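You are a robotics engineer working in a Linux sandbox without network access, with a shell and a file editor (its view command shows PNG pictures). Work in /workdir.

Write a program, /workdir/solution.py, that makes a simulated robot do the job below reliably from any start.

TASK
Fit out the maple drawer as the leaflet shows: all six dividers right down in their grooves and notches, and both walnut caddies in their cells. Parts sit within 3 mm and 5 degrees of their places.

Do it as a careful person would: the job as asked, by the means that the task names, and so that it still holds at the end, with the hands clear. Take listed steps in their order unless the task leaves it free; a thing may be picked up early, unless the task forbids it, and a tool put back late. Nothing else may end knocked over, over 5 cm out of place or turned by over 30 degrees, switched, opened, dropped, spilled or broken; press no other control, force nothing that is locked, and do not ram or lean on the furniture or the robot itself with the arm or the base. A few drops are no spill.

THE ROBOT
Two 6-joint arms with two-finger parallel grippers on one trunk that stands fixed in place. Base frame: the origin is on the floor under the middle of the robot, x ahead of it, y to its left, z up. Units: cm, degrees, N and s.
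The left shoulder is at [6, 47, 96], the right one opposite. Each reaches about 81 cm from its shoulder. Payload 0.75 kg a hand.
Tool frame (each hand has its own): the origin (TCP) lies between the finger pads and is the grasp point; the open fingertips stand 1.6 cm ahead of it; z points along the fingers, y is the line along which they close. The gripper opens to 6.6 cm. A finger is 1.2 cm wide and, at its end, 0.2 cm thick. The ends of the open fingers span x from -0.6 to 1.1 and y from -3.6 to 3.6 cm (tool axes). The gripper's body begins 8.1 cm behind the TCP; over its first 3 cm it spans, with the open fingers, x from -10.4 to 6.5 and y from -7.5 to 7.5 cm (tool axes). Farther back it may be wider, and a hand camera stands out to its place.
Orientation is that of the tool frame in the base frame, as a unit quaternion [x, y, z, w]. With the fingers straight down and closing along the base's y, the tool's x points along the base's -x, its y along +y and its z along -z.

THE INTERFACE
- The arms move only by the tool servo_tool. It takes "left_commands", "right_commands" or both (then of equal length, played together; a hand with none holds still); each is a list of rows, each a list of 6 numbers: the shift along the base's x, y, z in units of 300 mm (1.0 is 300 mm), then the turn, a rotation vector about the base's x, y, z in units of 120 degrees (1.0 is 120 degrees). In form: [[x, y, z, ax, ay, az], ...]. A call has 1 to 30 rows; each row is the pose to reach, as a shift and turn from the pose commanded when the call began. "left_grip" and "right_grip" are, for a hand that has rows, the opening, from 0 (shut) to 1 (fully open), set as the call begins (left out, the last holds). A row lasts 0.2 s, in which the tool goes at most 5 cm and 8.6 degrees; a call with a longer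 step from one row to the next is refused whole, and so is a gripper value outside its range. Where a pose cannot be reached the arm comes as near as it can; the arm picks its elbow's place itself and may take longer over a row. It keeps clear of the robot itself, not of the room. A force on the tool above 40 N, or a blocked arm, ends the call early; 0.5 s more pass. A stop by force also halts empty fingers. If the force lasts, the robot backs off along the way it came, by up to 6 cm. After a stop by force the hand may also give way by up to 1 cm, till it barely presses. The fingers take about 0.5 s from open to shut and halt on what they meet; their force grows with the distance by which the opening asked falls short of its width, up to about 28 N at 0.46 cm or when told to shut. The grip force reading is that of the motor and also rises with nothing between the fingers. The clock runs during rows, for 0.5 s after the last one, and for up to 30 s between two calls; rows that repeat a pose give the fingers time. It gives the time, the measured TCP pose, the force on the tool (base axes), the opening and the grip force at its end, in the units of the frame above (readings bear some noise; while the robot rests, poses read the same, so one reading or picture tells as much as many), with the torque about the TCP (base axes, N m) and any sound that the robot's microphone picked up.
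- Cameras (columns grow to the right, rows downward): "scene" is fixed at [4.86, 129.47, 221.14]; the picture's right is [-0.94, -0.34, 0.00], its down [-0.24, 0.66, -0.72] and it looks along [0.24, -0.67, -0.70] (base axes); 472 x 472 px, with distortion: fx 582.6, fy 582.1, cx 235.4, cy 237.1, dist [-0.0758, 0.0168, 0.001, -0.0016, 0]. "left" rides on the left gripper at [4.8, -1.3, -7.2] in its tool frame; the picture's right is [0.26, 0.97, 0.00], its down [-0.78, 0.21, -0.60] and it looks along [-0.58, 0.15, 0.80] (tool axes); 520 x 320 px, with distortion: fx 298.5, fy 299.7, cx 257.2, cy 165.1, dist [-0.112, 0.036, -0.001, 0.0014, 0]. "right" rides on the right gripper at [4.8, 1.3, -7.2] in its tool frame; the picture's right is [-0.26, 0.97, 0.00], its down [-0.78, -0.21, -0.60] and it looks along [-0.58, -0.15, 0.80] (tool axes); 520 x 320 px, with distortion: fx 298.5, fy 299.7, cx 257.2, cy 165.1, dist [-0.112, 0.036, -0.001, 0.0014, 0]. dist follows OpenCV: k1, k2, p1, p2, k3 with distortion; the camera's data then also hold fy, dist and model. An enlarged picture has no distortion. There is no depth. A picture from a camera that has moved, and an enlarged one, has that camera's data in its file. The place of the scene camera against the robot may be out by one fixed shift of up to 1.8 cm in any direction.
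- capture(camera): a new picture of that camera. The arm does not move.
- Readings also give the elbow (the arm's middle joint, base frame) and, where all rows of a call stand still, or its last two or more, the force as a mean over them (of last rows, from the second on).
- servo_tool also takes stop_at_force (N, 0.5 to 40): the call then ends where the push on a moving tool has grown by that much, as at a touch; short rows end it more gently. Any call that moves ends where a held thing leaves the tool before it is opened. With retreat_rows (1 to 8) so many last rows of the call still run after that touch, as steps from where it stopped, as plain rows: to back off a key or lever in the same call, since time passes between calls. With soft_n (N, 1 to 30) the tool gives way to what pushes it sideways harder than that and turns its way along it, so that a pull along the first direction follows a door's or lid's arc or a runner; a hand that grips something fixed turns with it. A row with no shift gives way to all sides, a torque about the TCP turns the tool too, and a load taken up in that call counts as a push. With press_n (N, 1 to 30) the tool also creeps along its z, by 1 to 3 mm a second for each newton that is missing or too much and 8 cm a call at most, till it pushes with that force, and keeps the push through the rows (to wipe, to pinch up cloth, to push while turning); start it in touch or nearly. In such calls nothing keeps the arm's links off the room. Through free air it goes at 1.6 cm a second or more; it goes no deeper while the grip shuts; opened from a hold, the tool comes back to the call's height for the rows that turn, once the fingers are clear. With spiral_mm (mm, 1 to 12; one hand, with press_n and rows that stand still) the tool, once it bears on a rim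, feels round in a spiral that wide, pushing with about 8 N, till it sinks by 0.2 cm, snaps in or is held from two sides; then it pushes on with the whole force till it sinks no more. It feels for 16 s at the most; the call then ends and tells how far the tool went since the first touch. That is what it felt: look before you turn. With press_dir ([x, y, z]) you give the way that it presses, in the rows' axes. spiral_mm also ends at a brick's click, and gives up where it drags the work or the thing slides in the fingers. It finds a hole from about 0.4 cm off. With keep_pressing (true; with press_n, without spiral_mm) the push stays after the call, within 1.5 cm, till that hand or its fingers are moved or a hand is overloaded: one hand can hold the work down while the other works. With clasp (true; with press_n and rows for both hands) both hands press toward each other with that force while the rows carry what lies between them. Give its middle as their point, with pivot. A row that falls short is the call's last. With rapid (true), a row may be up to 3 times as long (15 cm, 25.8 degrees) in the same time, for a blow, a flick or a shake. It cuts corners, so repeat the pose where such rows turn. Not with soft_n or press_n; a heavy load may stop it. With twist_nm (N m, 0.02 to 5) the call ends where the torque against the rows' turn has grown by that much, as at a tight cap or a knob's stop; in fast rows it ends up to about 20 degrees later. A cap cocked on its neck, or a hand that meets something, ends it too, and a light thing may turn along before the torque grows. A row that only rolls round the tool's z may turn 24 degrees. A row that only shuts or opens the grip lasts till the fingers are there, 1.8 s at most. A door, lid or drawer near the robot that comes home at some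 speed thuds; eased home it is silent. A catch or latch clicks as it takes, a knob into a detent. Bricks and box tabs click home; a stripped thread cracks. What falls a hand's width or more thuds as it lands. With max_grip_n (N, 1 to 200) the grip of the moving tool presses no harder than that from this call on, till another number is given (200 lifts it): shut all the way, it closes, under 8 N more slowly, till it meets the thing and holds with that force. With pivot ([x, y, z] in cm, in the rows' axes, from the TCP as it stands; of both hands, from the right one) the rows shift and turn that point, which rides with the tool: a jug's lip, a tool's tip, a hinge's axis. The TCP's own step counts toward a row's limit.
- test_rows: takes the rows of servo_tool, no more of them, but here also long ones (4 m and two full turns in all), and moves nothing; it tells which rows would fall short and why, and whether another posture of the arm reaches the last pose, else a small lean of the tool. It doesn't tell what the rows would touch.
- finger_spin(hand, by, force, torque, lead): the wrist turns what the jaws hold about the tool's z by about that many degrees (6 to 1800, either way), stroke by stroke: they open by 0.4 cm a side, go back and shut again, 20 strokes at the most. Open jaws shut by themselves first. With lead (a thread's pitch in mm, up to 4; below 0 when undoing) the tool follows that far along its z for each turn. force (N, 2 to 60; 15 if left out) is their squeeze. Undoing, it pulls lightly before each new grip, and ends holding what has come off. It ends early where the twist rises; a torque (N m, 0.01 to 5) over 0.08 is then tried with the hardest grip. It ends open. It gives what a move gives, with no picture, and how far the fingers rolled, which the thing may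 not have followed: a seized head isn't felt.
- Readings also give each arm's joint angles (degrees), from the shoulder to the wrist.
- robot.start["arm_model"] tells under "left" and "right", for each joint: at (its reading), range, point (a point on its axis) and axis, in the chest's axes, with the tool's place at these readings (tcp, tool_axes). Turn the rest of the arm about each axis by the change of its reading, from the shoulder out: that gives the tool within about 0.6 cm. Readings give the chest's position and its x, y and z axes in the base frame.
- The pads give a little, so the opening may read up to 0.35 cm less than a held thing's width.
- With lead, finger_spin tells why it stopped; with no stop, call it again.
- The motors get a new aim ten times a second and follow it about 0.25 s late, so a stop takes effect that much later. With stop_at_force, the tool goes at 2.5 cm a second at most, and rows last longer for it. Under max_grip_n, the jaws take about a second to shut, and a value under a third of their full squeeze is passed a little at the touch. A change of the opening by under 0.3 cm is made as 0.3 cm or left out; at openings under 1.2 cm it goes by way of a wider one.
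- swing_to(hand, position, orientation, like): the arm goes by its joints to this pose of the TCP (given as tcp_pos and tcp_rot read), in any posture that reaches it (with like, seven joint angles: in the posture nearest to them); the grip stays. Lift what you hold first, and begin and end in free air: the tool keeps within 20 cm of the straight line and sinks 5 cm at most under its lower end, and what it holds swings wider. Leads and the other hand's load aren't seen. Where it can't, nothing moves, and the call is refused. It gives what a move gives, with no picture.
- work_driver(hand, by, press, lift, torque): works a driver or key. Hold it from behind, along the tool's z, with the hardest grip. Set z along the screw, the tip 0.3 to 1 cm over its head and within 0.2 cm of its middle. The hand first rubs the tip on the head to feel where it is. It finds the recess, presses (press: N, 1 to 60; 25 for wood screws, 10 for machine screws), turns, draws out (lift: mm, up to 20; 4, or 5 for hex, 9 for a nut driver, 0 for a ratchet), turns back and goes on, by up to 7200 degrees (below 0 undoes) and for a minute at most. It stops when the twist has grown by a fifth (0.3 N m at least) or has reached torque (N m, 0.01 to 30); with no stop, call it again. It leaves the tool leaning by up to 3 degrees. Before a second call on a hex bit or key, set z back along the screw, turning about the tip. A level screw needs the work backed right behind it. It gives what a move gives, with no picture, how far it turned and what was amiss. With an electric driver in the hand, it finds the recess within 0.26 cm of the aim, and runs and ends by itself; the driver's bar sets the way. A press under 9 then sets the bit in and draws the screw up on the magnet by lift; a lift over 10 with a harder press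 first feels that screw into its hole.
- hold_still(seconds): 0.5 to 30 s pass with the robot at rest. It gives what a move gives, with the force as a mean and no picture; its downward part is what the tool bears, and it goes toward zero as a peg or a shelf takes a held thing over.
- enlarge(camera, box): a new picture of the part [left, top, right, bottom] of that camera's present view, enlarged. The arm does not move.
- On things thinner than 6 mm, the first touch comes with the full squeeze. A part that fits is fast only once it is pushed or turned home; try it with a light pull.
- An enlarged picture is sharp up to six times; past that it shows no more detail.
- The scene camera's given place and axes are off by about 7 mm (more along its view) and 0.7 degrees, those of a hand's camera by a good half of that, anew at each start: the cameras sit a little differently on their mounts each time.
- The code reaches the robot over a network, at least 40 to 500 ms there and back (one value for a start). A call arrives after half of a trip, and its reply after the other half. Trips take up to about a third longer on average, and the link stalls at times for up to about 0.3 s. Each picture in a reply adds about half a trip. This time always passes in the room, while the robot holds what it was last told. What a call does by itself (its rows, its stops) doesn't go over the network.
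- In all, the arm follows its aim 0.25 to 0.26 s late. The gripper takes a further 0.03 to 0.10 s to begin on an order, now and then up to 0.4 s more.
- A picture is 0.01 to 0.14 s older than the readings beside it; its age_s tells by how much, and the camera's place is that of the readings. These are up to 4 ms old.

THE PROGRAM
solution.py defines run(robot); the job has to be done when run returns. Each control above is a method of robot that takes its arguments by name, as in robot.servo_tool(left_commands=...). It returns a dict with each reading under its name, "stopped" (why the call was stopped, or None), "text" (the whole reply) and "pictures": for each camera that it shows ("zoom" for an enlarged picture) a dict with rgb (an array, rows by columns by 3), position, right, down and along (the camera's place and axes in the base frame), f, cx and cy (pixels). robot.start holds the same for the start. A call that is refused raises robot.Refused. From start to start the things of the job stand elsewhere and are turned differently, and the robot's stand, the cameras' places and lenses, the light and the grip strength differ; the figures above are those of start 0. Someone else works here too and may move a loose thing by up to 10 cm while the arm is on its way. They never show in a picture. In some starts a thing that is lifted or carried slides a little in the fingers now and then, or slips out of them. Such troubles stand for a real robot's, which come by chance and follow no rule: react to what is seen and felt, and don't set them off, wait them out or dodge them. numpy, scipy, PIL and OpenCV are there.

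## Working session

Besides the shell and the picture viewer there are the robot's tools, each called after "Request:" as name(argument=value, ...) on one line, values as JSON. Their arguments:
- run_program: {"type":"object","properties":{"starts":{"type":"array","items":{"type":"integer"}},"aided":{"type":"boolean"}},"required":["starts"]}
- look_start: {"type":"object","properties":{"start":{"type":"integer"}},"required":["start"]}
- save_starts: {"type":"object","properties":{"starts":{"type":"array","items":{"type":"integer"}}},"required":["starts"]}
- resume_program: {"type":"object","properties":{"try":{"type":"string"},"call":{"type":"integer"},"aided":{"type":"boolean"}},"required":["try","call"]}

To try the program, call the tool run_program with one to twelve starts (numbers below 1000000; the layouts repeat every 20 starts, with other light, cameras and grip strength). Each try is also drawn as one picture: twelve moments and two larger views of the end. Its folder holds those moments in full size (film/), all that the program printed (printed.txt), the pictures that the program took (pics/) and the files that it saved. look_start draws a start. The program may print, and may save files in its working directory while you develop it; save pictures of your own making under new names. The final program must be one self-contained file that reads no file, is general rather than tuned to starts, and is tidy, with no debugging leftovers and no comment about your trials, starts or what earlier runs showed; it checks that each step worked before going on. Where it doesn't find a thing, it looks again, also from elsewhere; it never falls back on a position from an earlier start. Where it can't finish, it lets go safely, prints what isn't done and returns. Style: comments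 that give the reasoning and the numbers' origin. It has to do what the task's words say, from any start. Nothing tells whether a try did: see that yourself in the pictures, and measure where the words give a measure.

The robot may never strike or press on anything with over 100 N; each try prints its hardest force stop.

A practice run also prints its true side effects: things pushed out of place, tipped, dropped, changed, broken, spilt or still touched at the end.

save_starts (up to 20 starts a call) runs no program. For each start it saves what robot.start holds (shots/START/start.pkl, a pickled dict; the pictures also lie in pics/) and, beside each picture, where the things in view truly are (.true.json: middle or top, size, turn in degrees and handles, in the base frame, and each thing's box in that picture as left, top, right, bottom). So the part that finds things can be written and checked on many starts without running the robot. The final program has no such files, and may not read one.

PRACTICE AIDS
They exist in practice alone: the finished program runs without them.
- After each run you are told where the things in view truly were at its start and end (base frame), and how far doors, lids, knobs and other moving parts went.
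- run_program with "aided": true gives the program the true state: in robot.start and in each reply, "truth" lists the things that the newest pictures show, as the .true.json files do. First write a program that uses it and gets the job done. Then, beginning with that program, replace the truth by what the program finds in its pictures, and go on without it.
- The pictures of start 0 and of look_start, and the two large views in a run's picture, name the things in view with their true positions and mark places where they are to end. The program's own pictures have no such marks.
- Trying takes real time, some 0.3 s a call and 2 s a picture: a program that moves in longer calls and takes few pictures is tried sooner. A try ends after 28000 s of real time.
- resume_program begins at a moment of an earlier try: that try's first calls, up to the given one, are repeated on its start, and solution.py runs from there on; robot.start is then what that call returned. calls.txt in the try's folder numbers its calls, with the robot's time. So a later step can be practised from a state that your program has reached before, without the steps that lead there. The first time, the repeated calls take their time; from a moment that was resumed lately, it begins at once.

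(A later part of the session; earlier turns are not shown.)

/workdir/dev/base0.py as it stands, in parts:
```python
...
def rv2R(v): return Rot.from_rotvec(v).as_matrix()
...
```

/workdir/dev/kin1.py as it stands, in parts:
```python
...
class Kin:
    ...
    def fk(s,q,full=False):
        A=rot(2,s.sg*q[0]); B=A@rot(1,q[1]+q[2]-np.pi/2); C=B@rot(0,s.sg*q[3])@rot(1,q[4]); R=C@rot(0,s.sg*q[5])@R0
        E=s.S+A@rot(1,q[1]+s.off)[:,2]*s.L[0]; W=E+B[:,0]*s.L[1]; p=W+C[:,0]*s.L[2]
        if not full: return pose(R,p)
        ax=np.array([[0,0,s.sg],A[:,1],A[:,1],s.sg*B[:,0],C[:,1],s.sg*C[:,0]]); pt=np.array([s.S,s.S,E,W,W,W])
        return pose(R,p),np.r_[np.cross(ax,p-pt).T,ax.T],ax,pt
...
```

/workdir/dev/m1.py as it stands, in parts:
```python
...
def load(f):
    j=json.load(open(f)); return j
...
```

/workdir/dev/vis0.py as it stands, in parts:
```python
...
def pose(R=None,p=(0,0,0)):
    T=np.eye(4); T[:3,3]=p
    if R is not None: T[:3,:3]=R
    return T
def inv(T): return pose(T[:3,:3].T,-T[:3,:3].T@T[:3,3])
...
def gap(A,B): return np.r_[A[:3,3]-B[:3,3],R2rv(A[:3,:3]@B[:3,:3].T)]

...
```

```bash
cd /workdir/dev; cat > t3.py <<'E'
from kin1 import *
from scipy.optimize import least_squares
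np.set_printoptions(precision=2,suppress=True,linewidth=200)
def grav(k,q):
    T,J,ax,pt=k.fk(q,True); E,W=pt[2],pt[3]; p=T[:3,3]
    ms=[(.8,(k.S+E)/2+ (E-k.S)*.2,2),(.75,(E+W)/2,3),(.9,W+(p-W)*.4,5)]
    tau=np.zeros(6)
    for m,c,n in ms:
        for j in range(n): tau[j]+=ax[j]@np.cross(c-pt[j],[0,0,-9.81*m])/100
    return tau
def model(x,o,use):
    k=o['k']; q=o['q']; M=inv(k.fk(q))@o['T0']; M=o['M']
    dq=np.radians(x[:6]+use[1]*x[15:21]*o['tau']+use[2]*x[21:27]*np.tanh((o['qc']-o['q']-o['mid'])/.002)+use[4]*x[30:36]*(q-o['qm']))
    T=k.fk(q+dq)
    B=pose(rv2R(np.radians(x[27:30])*use[3]),k.S+x[12:15]*use[0])@pose(None,-k.S)
    return B@T@pose(rv2R(np.radians(x[9:12])),x[6:9])@M
if __name__=='__main__':
  for s in (3,6,12):
    F=pickle.load(open(f'fix{s}.pkl','rb'))
    for h in ('left','right'):
        O=[o for o in F if o['h']==h and o['qual'][0]>.66]
        M=np.mean([inv(o['k'].fk(o['q']))@o['T0'] for o in O],0); M[:3,:3]=Rot.from_matrix(M[:3,:3]).as_matrix()
        for o in O: o['tau']=grav(o['k'],o['q']); o['M']=M; o['mid']=np.radians([0,-1.1,-.6,0,0,0]); o['qm']=np.radians([45,15,85,0,75,0])
        for use in ([0,0,0,0,0],[1,0,0,0,0],[0,1,0,0,0],[1,1,0,0,0],[1,1,1,0,0],[1,1,1,1,0],[1,1,1,1,1]):
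            def res(x,raw=False):
                r=np.array([gap(o['T'],model(x,o,use)) for o in O]); r[:,3:]=np.degrees(r[:,3:])
                return r if raw else np.r_[(r/[.05,.05,.05,.12,.12,.12]).ravel(),x/np.r_[[3]*6,[.4]*3,[.5]*3,[1]*3,[.5]*6,[.2]*6,[1]*3,[1]*6]]
            r=least_squares(res,np.zeros(36),loss='soft_l1'); x=r.x; e=res(x,1)
            print(s,h,use,'rms',np.sqrt((e**2).mean(0)),'dq',x[:6],'mnt',x[6:12],*[a for a,u in zip((x[12:15],x[15:21],x[21:27],x[27:30],x[30:]),use) if u])
E
python3 t3.py
```

```text
3 left [0, 0, 0, 0, 0] rms [0.08 0.09 0.15 0.08 0.07 0.06] dq [ 0.85  0.96 -0.48 -3.5   0.7   0.64] mnt [-0.35 -0.4  -0.17 -0.47  0.19 -0.02]
3 left [1, 0, 0, 0, 0] rms [0.04 0.03 0.08 0.07 0.06 0.06] dq [ 0.8   0.25  0.38 -3.51  0.61  0.58] mnt [-0.14 -0.38 -0.09 -0.47  0.15 -0.02] [ 0.24 -0.47  0.07]
3 left [0, 1, 0, 0, 0] rms [0.08 0.09 0.12 0.1  0.09 0.06] dq [ 0.83  1.25 -0.06 -3.5   0.67  0.59] mnt [-0.33 -0.41 -0.19 -0.47  0.24 -0.02] [-0.   -0.05 -0.11 -0.41 -0.58  0.  ]
3 left [1, 1, 0, 0, 0] rms [0.04 0.03 0.07 0.08 0.06 0.06] dq [ 0.84  0.01  0.5  -3.52  0.65  0.63] mnt [-0.11 -0.38 -0.07 -0.46  0.19 -0.02] [ 0.3  -0.49  0.04] [-0.    0.02 -0.02 -0.19 -0.08  0.  ]
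3 left [1, 1, 1, 0, 0] rms [0.04 0.03 0.07 0.07 0.06 0.06] dq [ 0.83  0.01  0.52 -3.52  0.68  0.62] mnt [-0.12 -0.38 -0.08 -0.45  0.2  -0.02] [ 0.29 -0.49  0.02] [ 0.    0.02 -0.04 -0.15 -0.12  0.  ] [ 0.    0.02  0.02  0.01  0.   -0.02]
3 left [1, 1, 1, 1, 0] rms [0.02 0.02 0.03 0.05 0.04 0.05] dq [ 0.7   0.07  0.37 -3.17  0.75  0.52] mnt [-0.12 -0.42 -0.12 -0.3   0.15 -0.01] [ 0.37 -0.43 -0.06] [-0.    0.   -0.01 -0.1  -0.12 -0.  ] [ 0.    0.    0.01  0.02  0.01 -0.01] [ 0.32 -0.31 -0.08]
3 left [1, 1, 1, 1, 1] rms [0.02 0.02 0.03 0.05 0.04 0.04] dq [ 0.72  0.03  0.19 -3.16  0.81  0.51] mnt [-0.11 -0.43 -0.15 -0.31  0.16 -0.01] [ 0.36 -0.41 -0.11] [ 0.    0.03  0.   -0.19 -0.31  0.  ] [ 0.    0.    0.01  0.02  0.01 -0.  ] [ 0.25 -0.36 -0.08] [-0.15 -0.17  0.04 -0.15 -0.04 -0.07]
3 right [0, 0, 0, 0, 0] rms [0.07 0.16 0.13 0.08 0.13 0.1 ] dq [ 0.05 -0.92  1.34  1.74 -3.42 -0.7 ] mnt [ 0.01  0.55  0.09  0.09 -0.08 -0.02]
3 right [1, 0, 0, 0, 0] rms [0.04 0.03 0.06 0.05 0.07 0.06] dq [-0.62 -0.15 -0.04  1.77 -2.92 -1.28] mnt [-0.14  0.29  0.19 -0.01  0.04 -0.03] [-0.96 -0.07 -0.04]
3 right [0, 1, 0, 0, 0] rms [0.07 0.15 0.09 0.12 0.14 0.07] dq [ 0.06 -1.42  1.26  1.76 -3.31 -0.67] mnt [ 0.    0.53  0.14  0.09 -0.04 -0.02] [-0.    0.07  0.01  0.29 -0.18  0.  ]
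3 right [1, 1, 0, 0, 0] rms [0.05 0.03 0.06 0.04 0.06 0.06] dq [-0.61 -0.15  0.11  1.78 -2.89 -1.29] mnt [-0.14  0.29  0.17  0.    0.05 -0.03] [-0.96 -0.07 -0.08] [ 0.    0.   -0.04 -0.11 -0.24  0.  ]
3 right [1, 1, 1, 0, 0] rms [0.04 0.03 0.05 0.04 0.07 0.06] dq [-0.61 -0.15  0.21  1.78 -2.9  -1.29] mnt [-0.14  0.29  0.17  0.    0.05 -0.03] [-0.96 -0.07 -0.07] [-0.    0.   -0.07 -0.18 -0.22  0.  ] [-0.01  0.02  0.01 -0.02  0.    0.  ]
3 right [1, 1, 1, 1, 0] rms [0.04 0.03 0.03 0.04 0.08 0.05] dq [-0.56 -0.23  0.21  1.58 -2.87 -1.25] mnt [-0.14  0.26  0.17  0.06  0.07 -0.03] [-1.02 -0.01 -0.09] [ 0.    0.01 -0.08 -0.21 -0.16  0.  ] [-0.01  0.03  0.   -0.01  0.01  0.01] [ 0.17  0.15 -0.06]
3 right [1, 1, 1, 1, 1] rms [0.04 0.02 0.03 0.04 0.07 0.05] dq [-0.56 -0.04 -0.08  1.57 -2.85 -1.25] mnt [-0.15  0.26  0.18  0.07  0.06 -0.03] [-1.03 -0.02 -0.09] [-0.   -0.02 -0.   -0.07 -0.3  -0.  ] [-0.01  0.03  0.   -0.02  0.01  0.  ] [ 0.15  0.19 -0.06] [ 0.03  0.25  0.05  0.11 -0.07  0.01]
6 left [0, 0, 0, 0, 0] rms [0.09 0.19 0.19 0.13 0.11 0.08] dq [-0.91  0.99 -0.9   0.12  2.74 -3.7 ] mnt [ 0.1  -0.11 -0.87 -0.28  0.03  0.07]
6 left [1, 0, 0, 0, 0] rms [0.04 0.03 0.05 0.08 0.08 0.06] dq [-0.21  0.15  0.14  0.11  2.58 -3.03] mnt [ 0.3  -0.32 -0.99 -0.34  0.01  0.06] [ 0.84 -0.07 -0.02]
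6 left [0, 1, 0, 0, 0] rms [0.06 0.2  0.14 0.19 0.1  0.07] dq [-0.96  1.44  0.25  0.15  2.68 -3.78] mnt [ 0.12 -0.13 -0.92 -0.38  0.04  0.07] [-0.   -0.09 -0.31 -0.58 -0.66  0.  ]
6 left [1, 1, 0, 0, 0] rms [0.04 0.03 0.04 0.06 0.08 0.05] dq [-0.15  0.09  1.32  0.08  2.69 -2.95] mnt [ 0.29 -0.34 -1.02 -0.3   0.05  0.06] [ 0.86 -0.05 -0.12] [ 0.    0.   -0.35 -0.41 -0.12  0.  ]
6 left [1, 1, 1, 0, 0] rms [0.04 0.02 0.04 0.06 0.08 0.05] dq [-0.15  0.07  1.46  0.07  2.7  -2.95] mnt [ 0.3  -0.34 -1.02 -0.3   0.05  0.06] [ 0.86 -0.05 -0.13] [ 0.    0.   -0.39 -0.39 -0.12 -0.  ] [-0.01  0.01  0.01  0.01  0.02 -0.  ]
6 left [1, 1, 1, 1, 0] rms [0.04 0.02 0.01 0.05 0.06 0.05] dq [-0.13  0.22 -0.13  0.31  2.59 -3.  ] mnt [ 0.31 -0.35 -1.01 -0.25  0.09  0.06] [ 0.93  0.02 -0.05] [ 0.   -0.    0.08 -0.28 -0.3  -0.  ] [-0.   -0.    0.01  0.01  0.02 -0.01] [ 0.13 -0.27  0.01]
6 left [1, 1, 1, 1, 1] rms [0.04 0.02 0.01 0.04 0.06 0.05] dq [-0.15  0.38  0.1   0.32  2.57 -3.02] mnt [ 0.32 -0.35 -1.03 -0.25  0.1   0.06] [ 0.94 -0.01 -0.06] [ 0.   -0.03  0.03 -0.02 -0.06  0.  ] [-0.   -0.    0.01  0.01  0.01 -0.01] [ 0.12 -0.29  0.02] [-0.    0.15 -0.05  0.14  0.17  0.01]
6 right [0, 0, 0, 0, 0] rms [0.03 0.03 0.04 0.06 0.05 0.05] dq [-0.27 -0.38  0.19  1.05 -0.6   0.6 ] mnt [ 0.04 -0.06 -0.25 -0.32 -0.32  0.02]
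6 right [1, 0, 0, 0, 0] rms [0.03 0.02 0.04 0.07 0.06 0.04] dq [-0.29 -0.25 -0.03  1.06 -0.52  0.59] mnt [ 0.01 -0.07 -0.27 -0.32 -0.31  0.02] [-0.06 -0.08 -0.04]
6 right [0, 1, 0, 0, 0] rms [0.03 0.02 0.04 0.06 0.06 0.05] dq [-0.27 -0.35 -0.2   1.05 -0.6   0.61] mnt [ 0.04 -0.06 -0.25 -0.33 -0.32  0.02] [ 0.   -0.    0.11  0.09 -0.14  0.  ]
6 right [1, 1, 0, 0, 0] rms [0.03 0.02 0.04 0.06 0.05 0.04] dq [-0.29 -0.14 -0.12  1.05 -0.54  0.59] mnt [ 0.01 -0.06 -0.27 -0.32 -0.31  0.02] [-0.06 -0.09 -0.02] [ 0.   -0.01  0.02 -0.02 -0.12  0.  ]
6 right [1, 1, 1, 0, 0] rms [0.03 0.02 0.04 0.06 0.06 0.04] dq [-0.28 -0.14 -0.16  1.06 -0.56  0.59] mnt [ 0.01 -0.06 -0.28 -0.32 -0.31  0.02] [-0.06 -0.09 -0.01] [-0.   -0.01  0.04  0.04 -0.07  0.  ] [-0.01 -0.01  0.01  0.01  0.01  0.01]
6 right [1, 1, 1, 1, 0] rms [0.03 0.02 0.02 0.04 0.04 0.03] dq [-0.25 -0.33 -0.04  0.86 -0.54  0.62] mnt [ 0.   -0.08 -0.28 -0.26 -0.37  0.02] [-0.15 -0.11  0.04] [ 0.   -0.01 -0.03 -0.1  -0.1   0.  ] [-0.    0.    0.01  0.02  0.    0.01] [-0.19  0.35 -0.03]
6 right [1, 1, 1, 1, 1] rms [0.03 0.02 0.02 0.04 0.04 0.03] dq [-0.25 -0.53 -0.03  0.88 -0.56  0.61] mnt [ 0.   -0.09 -0.28 -0.25 -0.36  0.02] [-0.16 -0.12  0.05] [ 0.    0.03 -0.04 -0.06 -0.19  0.  ] [0.   0.   0.01 0.02 0.01 0.01] [-0.18  0.34 -0.03] [-0.04 -0.23  0.01  0.05 -0.05  0.02]
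12 left [0, 0, 0, 0, 0] rms [0.05 0.03 0.09 0.07 0.13 0.06] dq [ 0.97  0.2  -0.11 -2.57 -0.12  0.04] mnt [ 0.06  0.1   0.01 -0.25  0.32 -0.  ]
12 left [1, 0, 0, 0, 0] rms [0.05 0.02 0.09 0.07 0.12 0.05] dq [ 0.79  0.05  0.12 -2.6  -0.16 -0.13] mnt [ 0.14  0.16 -0.02 -0.21  0.28  0.  ] [-0.07 -0.26 -0.02]
12 left [0, 1, 0, 0, 0] rms [0.05 0.03 0.08 0.08 0.14 0.06] dq [ 0.97  0.16 -1.76 -2.59 -0.11  0.04] mnt [ 0.06  0.09  0.   -0.24  0.34 -0.  ] [-0.    0.01  0.45 -0.17 -0.64  0.  ]
12 left [1, 1, 0, 0, 0] rms [0.05 0.02 0.07 0.08 0.12 0.05] dq [ 0.81 -0.1  -1.33 -2.6  -0.11 -0.1 ] mnt [ 0.13  0.14 -0.06 -0.2   0.31  0.  ] [-0.02 -0.26 -0.09] [ 0.    0.01  0.4  -0.17 -0.68  0.  ]
12 left [1, 1, 1, 0, 0] rms [0.05 0.03 0.06 0.08 0.13 0.06] dq [ 0.81 -0.12 -0.85 -2.6  -0.07 -0.1 ] mnt [ 0.14  0.15 -0.07 -0.2   0.33  0.  ] [-0.03 -0.26 -0.12] [-0.    0.01  0.26 -0.14 -0.71 -0.  ] [-0.01  0.04  0.03  0.02 -0.   -0.01]
12 left [1, 1, 1, 1, 0] rms [0.05 0.03 0.04 0.06 0.12 0.05] dq [ 0.77 -0.13 -0.27 -2.43 -0.07 -0.08] mnt [ 0.14  0.12 -0.01 -0.13  0.26  0.  ] [ 0.03 -0.16 -0.05] [ 0.    0.01  0.1  -0.16 -0.61 -0.  ] [-0.01  0.03  0.02  0.02  0.   -0.  ] [ 0.26 -0.09 -0.08]
12 left [1, 1, 1, 1, 1] rms [0.05 0.03 0.04 0.06 0.13 0.05] dq [ 0.77  0.29 -0.64 -2.42 -0.04 -0.09] mnt [ 0.13  0.12 -0.01 -0.14  0.26  0.  ] [ 0.01 -0.13 -0.04] [ 0.   -0.05  0.17 -0.02 -0.63  0.  ] [-0.01  0.02  0.02  0.02  0.    0.  ] [ 0.27 -0.09 -0.08] [-0.04  0.34  0.07  0.07  0.08 -0.03]
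12 right [0, 0, 0, 0, 0] rms [0.08 0.11 0.12 0.1  0.15 0.1 ] dq [ 1.3  -0.36  0.42 -2.19 -1.9  -4.7 ] mnt [ 0.67  0.54 -0.6   0.19  0.17 -0.07]
12 right [1, 0, 0, 0, 0] rms [0.08 0.04 0.09 0.1  0.14 0.09] dq [ 1.    0.36 -0.6  -2.22 -1.61 -4.96] mnt [ 0.53  0.35 -0.65  0.14  0.15 -0.07] [-0.61 -0.08 -0.02]
12 right [0, 1, 0, 0, 0] rms [0.07 0.09 0.1  0.11 0.11 0.09] dq [ 1.29 -0.53 -2.29 -2.12 -1.79 -4.69] mnt [ 0.62  0.49 -0.56  0.27  0.09 -0.07] [-0.    0.01  0.76  0.87 -0.11  0.  ]
12 right [1, 1, 0, 0, 0] rms [0.08 0.03 0.08 0.09 0.12 0.09] dq [ 1.01  0.29 -1.93 -2.19 -1.6  -4.95] mnt [ 0.52  0.34 -0.61  0.19  0.1  -0.07] [-0.57 -0.06  0.03] [-0.   -0.    0.4   0.6   0.08  0.  ]
12 right [1, 1, 1, 0, 0] rms [0.08 0.03 0.08 0.08 0.12 0.08] dq [ 1.    0.35 -1.89 -2.19 -1.64 -4.97] mnt [ 0.52  0.34 -0.59  0.18  0.11 -0.07] [-0.59 -0.06  0.07] [-0.   -0.    0.39  0.64  0.08  0.  ] [0.02 0.01 0.02 0.03 0.04 0.05]
12 right [1, 1, 1, 1, 0] rms [0.06 0.03 0.05 0.07 0.08 0.07] dq [ 0.89 -0.75  0.06 -1.86 -1.34 -5.01] mnt [ 0.52  0.36 -0.67  0.18 -0.19 -0.07] [-0.53 -0.19 -0.  ] [-0.   -0.01 -0.23 -0.28 -0.01 -0.  ] [ 0.01  0.02  0.06  0.03 -0.01  0.04] [-1.22  0.78  0.09]
12 right [1, 1, 1, 1, 1] rms [0.06 0.03 0.04 0.07 0.07 0.07] dq [ 0.91 -0.84  0.38 -1.9  -1.23 -4.99] mnt [ 0.52  0.36 -0.66  0.19 -0.2  -0.07] [-0.47 -0.12 -0.08] [ 0.   -0.04 -0.29 -0.09 -0.34 -0.  ] [ 0.01  0.02  0.06  0.03 -0.01  0.04] [-1.26  0.88  0.1 ] [ 0.19  0.05 -0.23  0.19 -0.33  0.03]
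```

```bash
cd /workdir/dev; cat > t4.py <<'E'
from t3 import *
for s in (3,6,12):
    D=pickle.load(open(f'../runs/006_start{s}/log.pkl','rb'))
    for h in ('left','right'):
        k=Kin(D['start'],h); M=[l for l in D['log'] if l['kind']=='move' and l['hand']==h]
        e=np.degrees([l['qc']-l['q'] for l in M])[1:]; dq=np.degrees(np.diff([l['qc'] for l in M],axis=0))
        tau=np.array([grav(k,l['q']) for l in M])[1:]
        tq=np.array([k.fk(l['q'],True)[1].T@np.r_[np.array(l['r'][h+'_force'])/100,l['r'][h+'_wrist_torque']] for l in M])[1:]
        print(s,h)
        for j in range(6):
            m=np.abs(dq[:,j])>2.2; sg=np.sign(dq[m,j])
            A=np.c_[np.ones(m.sum()),tau[m,j],sg,sg*np.abs(tau[m,j])]
            if j in(0,5): A=A[:,[0,2]]
            c=np.linalg.lstsq(A,e[m,j],rcond=None)[0]
            A2=np.c_[np.ones(len(e)),e[:,j],tau[:,j]]; c2=np.linalg.lstsq(A2,tq[:,j],rcond=None)[0]
            small=np.abs(dq[m,j])<2.6
            print('  j',j+1,'n',m.sum(),'coef',c,'rms %.2f'%(A@c-e[m,j]).std(),'small %.2f'%((e[m,j]-A@c)*sg)[small].mean(),'tau',tau[:,j].min().round(1),tau[:,j].max().round(1),'| Nm/deg',c2,'rms %.2f'%(A2@c2-tq[:,j]).std())
E
python3 t4.py
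```

```text
3 left
  j 1 n 34 coef [0.03 0.31] rms 0.24 small -0.04 tau 0.0 0.0 | Nm/deg [ 0.04 -0.14  0.  ] rms 0.22
  j 2 n 34 coef [-0.3  -0.12 -0.03  0.1 ] rms 0.24 small -0.03 tau 1.8 9.2 | Nm/deg [-0.44 -0.19  0.08] rms 0.41
  j 3 n 35 coef [ 1.7  -0.61 -1.55  0.57] rms 0.42 small -0.02 tau 3.2 3.9 | Nm/deg [ 1.72 -0.86 -0.55] rms 0.57
  j 4 n 33 coef [-0.05 -1.13  0.19 -0.44] rms 0.18 small -0.04 tau -0.2 0.2 | Nm/deg [0.05 0.12 0.31] rms 0.10
  j 5 n 34 coef [-0.09  0.56  0.15  0.01] rms 0.32 small -0.02 tau -0.1 0.3 | Nm/deg [ 0.23  0.3  -2.01] rms 0.47
  j 6 n 35 coef [0.11 0.41] rms 0.33 small 0.03 tau 0.0 0.0 | Nm/deg [ 0.01 -0.06  0.  ] rms 0.03
3 right
  j 1 n 32 coef [0.03 0.13] rms 0.19 small -0.02 tau 0.0 0.0 | Nm/deg [-0.03 -0.3   0.  ] rms 0.25
  j 2 n 32 coef [-0.05 -0.15  0.01  0.09] rms 0.24 small 0.01 tau 2.7 8.7 | Nm/deg [-0.27 -0.34  0.02] rms 0.45
  j 3 n 31 coef [-3.67  0.86 -2.71  0.87] rms 0.38 small -0.02 tau 3.4 3.9 | Nm/deg [-6.2  -0.93  1.6 ] rms 0.62
  j 4 n 32 coef [ 0.01 -1.    0.16 -0.7 ] rms 0.13 small 0.04 tau -0.2 0.2 | Nm/deg [-0.02 -0.12 -0.39] rms 0.09
  j 5 n 32 coef [-0.01 -0.36  0.21  0.17] rms 0.30 small 0.01 tau -0.1 0.3 | Nm/deg [ 0.16 -0.03 -0.79] rms 0.49
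  j 6 n 32 coef [0.06 0.26] rms 0.27 small -0.05 tau 0.0 0.0 | Nm/deg [ 0.   -0.07  0.  ] rms 0.03
6 left
  j 1 n 34 coef [-0.03  0.31] rms 0.21 small -0.04 tau 0.0 0.0 | Nm/deg [-0.01 -0.2   0.  ] rms 0.17
  j 2 n 33 coef [-0.06 -0.16  0.15  0.08] rms 0.23 small -0.03 tau -0.9 7.9 | Nm/deg [-0.01 -0.15  0.01] rms 0.31
  j 3 n 33 coef [ 1.45 -0.54 -1.01  0.41] rms 0.29 small -0.03 tau 3.1 3.9 | Nm/deg [ 0.92 -1.   -0.35] rms 0.49
  j 4 n 29 coef [ 0.07 -1.11  0.28 -0.54] rms 0.16 small -0.06 tau -0.3 0.2 | Nm/deg [-0.01 -0.06 -0.03] rms 0.15
  j 5 n 32 coef [-0.02 -0.73  0.11  0.52] rms 0.23 small -0.00 tau -0.1 0.2 | Nm/deg [ 0.08  0.34 -0.04] rms 0.40
  j 6 n 34 coef [0.03 0.38] rms 0.29 small -0.17 tau 0.0 0.0 | Nm/deg [-0.   -0.04  0.  ] rms 0.04
6 right
  j 1 n 31 coef [-0.02  0.21] rms 0.16 small -0.02 tau 0.0 0.0 | Nm/deg [-0.02 -0.2   0.  ] rms 0.25
  j 2 n 32 coef [-0.2  -0.12  0.21  0.07] rms 0.20 small 0.05 tau 2.1 8.8 | Nm/deg [-0.44 -0.34  0.03] rms 0.44
  j 3 n 32 coef [ 2.03 -0.7   0.85 -0.15] rms 0.27 small -0.08 tau 3.3 3.9 | Nm/deg [-0.32 -1.43 -0.1 ] rms 0.58
  j 4 n 30 coef [ 0.04 -0.93  0.17 -0.5 ] rms 0.11 small 0.04 tau -0.3 0.2 | Nm/deg [0.01 0.03 0.13] rms 0.13
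  j 5 n 31 coef [-0.09 -0.81  0.23 -0.8 ] rms 0.17 small 0.04 tau -0.2 0.2 | Nm/deg [-0.05 -0.01  2.19] rms 0.53
  j 6 n 33 coef [-0.03  0.34] rms 0.19 small -0.08 tau 0.0 0.0 | Nm/deg [-0.   -0.09  0.  ] rms 0.03
12 left
  j 1 n 32 coef [-0.03  0.18] rms 0.12 small 0.03 tau 0.0 0.0 | Nm/deg [-0.   -0.18  0.  ] rms 0.21
  j 2 n 33 coef [ 0.03 -0.15  0.26  0.06] rms 0.12 small -0.01 tau 2.1 9.3 | Nm/deg [-0.56 -0.35  0.05] rms 0.51
  j 3 n 33 coef [ 0.65 -0.34  2.26 -0.49] rms 0.24 small -0.00 tau 3.5 4.0 | Nm/deg [-5.83 -1.26  1.35] rms 0.54
  j 4 n 31 coef [ 0.   -1.08  0.15  0.17] rms 0.14 small -0.03 tau -0.4 0.2 | Nm/deg [ 0.03 -0.12 -0.03] rms 0.10
  j 5 n 30 coef [-0.08 -0.29  0.12  0.35] rms 0.17 small -0.02 tau -0.1 0.3 | Nm/deg [0.01 0.14 0.23] rms 0.59
  j 6 n 32 coef [-0.    0.34] rms 0.20 small -0.07 tau 0.0 0.0 | Nm/deg [-0.   -0.08  0.  ] rms 0.04
12 right
  j 1 n 30 coef [-0.03  0.23] rms 0.10 small 0.01 tau 0.0 0.0 | Nm/deg [ 0.04 -0.16  0.  ] rms 0.21
  j 2 n 31 coef [-0.37 -0.1   0.18  0.07] rms 0.10 small 0.03 tau 5.9 9.6 | Nm/deg [-1.54 -0.44  0.16] rms 0.41
  j 3 n 29 coef [ 0.22 -0.21  0.19  0.06] rms 0.13 small -0.03 tau 3.3 3.9 | Nm/deg [ 0.01 -1.5  -0.21] rms 0.44
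  j 4 n 28 coef [-0.01 -0.84  0.09  0.27] rms 0.10 small -0.00 tau -0.4 0.3 | Nm/deg [ 0.03 -0.04 -0.05] rms 0.11
  j 5 n 29 coef [-0.09 -0.58  0.16 -0.42] rms 0.13 small 0.02 tau -0.2 0.1 | Nm/deg [0.12 0.07 1.19] rms 0.54
  j 6 n 32 coef [0.04 0.26] rms 0.14 small -0.04 tau 0.0 0.0 | Nm/deg [-0.   -0.08  0.  ] rms 0.02
```

```bash
cd /workdir; ls -la . dev runs; wc -l dev/*.py
```

```text
.:
total 48
drwxr-xr-x  7 agent agent  4096 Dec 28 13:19 .
drwxr-xr-x 22 root  root   4096 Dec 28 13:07 ..
drwxr-xr-x  2 agent agent  4096 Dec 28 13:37 dev
drwxr-xr-x  2 agent agent  4096 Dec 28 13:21 pics
drwxr-xr-x  9 agent agent  4096 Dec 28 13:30 runs
drwxr-xr-x 22 agent agent  4096 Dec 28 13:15 shots
-rw-r--r--  1 agent agent 18256 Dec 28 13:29 solution.py
drwxr-xr-x  3 agent agent  4096 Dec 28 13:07 start0

dev:
total 240
drwxr-xr-x 2 agent agent  4096 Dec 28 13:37 .
drwxr-xr-x 7 agent agent  4096 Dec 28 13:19 ..
-rw-r--r-- 1 agent agent  1900 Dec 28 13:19 base0.py
-rw-r--r-- 1 agent agent   755 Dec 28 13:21 crop.py
-rw-r--r-- 1 agent agent   956 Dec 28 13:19 e1.py
-rw-r--r-- 1 agent agent  1819 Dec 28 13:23 e2.py
-rw-r--r-- 1 agent agent  1334 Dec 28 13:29 e3.py
-rw-r--r-- 1 agent agent 56314 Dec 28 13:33 fix12.pkl
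-rw-r--r-- 1 agent agent 56314 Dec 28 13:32 fix3.pkl
-rw-r--r-- 1 agent agent 56314 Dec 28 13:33 fix6.pkl
-rw-r--r-- 1 agent agent  1079 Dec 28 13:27 kin0.py
-rw-r--r-- 1 agent agent  3880 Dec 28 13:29 kin1.py
-rw-r--r-- 1 agent agent  2080 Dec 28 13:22 m1.py
-rw-r--r-- 1 agent agent   649 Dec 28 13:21 mont.py
-rw-r--r-- 1 agent agent  1098 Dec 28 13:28 t1.py
-rw-r--r-- 1 agent agent   987 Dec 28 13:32 t2.py
-rw-r--r-- 1 agent agent  1811 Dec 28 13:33 t3.py
-rw-r--r-- 1 agent agent  1136 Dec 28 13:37 t4.py
-rw-r--r-- 1 agent agent 11411 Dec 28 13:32 vis0.py

runs:
total 36
drwxr-xr-x 9 agent agent 4096 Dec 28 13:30 .
drwxr-xr-x 7 agent agent 4096 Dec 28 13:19 ..
drwxr-xr-x 3 agent agent 4096 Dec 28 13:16 002_start1
drwxr-xr-x 4 agent agent 4096 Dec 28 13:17 003_start0
drwxr-xr-x 4 agent agent 4096 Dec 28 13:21 004_start3
drwxr-xr-x 4 agent agent 4096 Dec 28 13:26 005_start3
drwxr-xr-x 4 agent agent 4096 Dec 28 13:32 006_start12
drwxr-xr-x 4 agent agent 4096 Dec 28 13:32 006_start3
drwxr-xr-x 4 agent agent 4096 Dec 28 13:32 006_start6
   35 dev/base0.py
   14 dev/crop.py
   15 dev/e1.py
   30 dev/e2.py
   22 dev/e3.py
   27 dev/kin0.py
   67 dev/kin1.py
   25 dev/m1.py
   13 dev/mont.py
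   20 dev/t1.py
   19 dev/t2.py
   29 dev/t3.py
   17 dev/t4.py
  218 dev/vis0.py
  551 total
```

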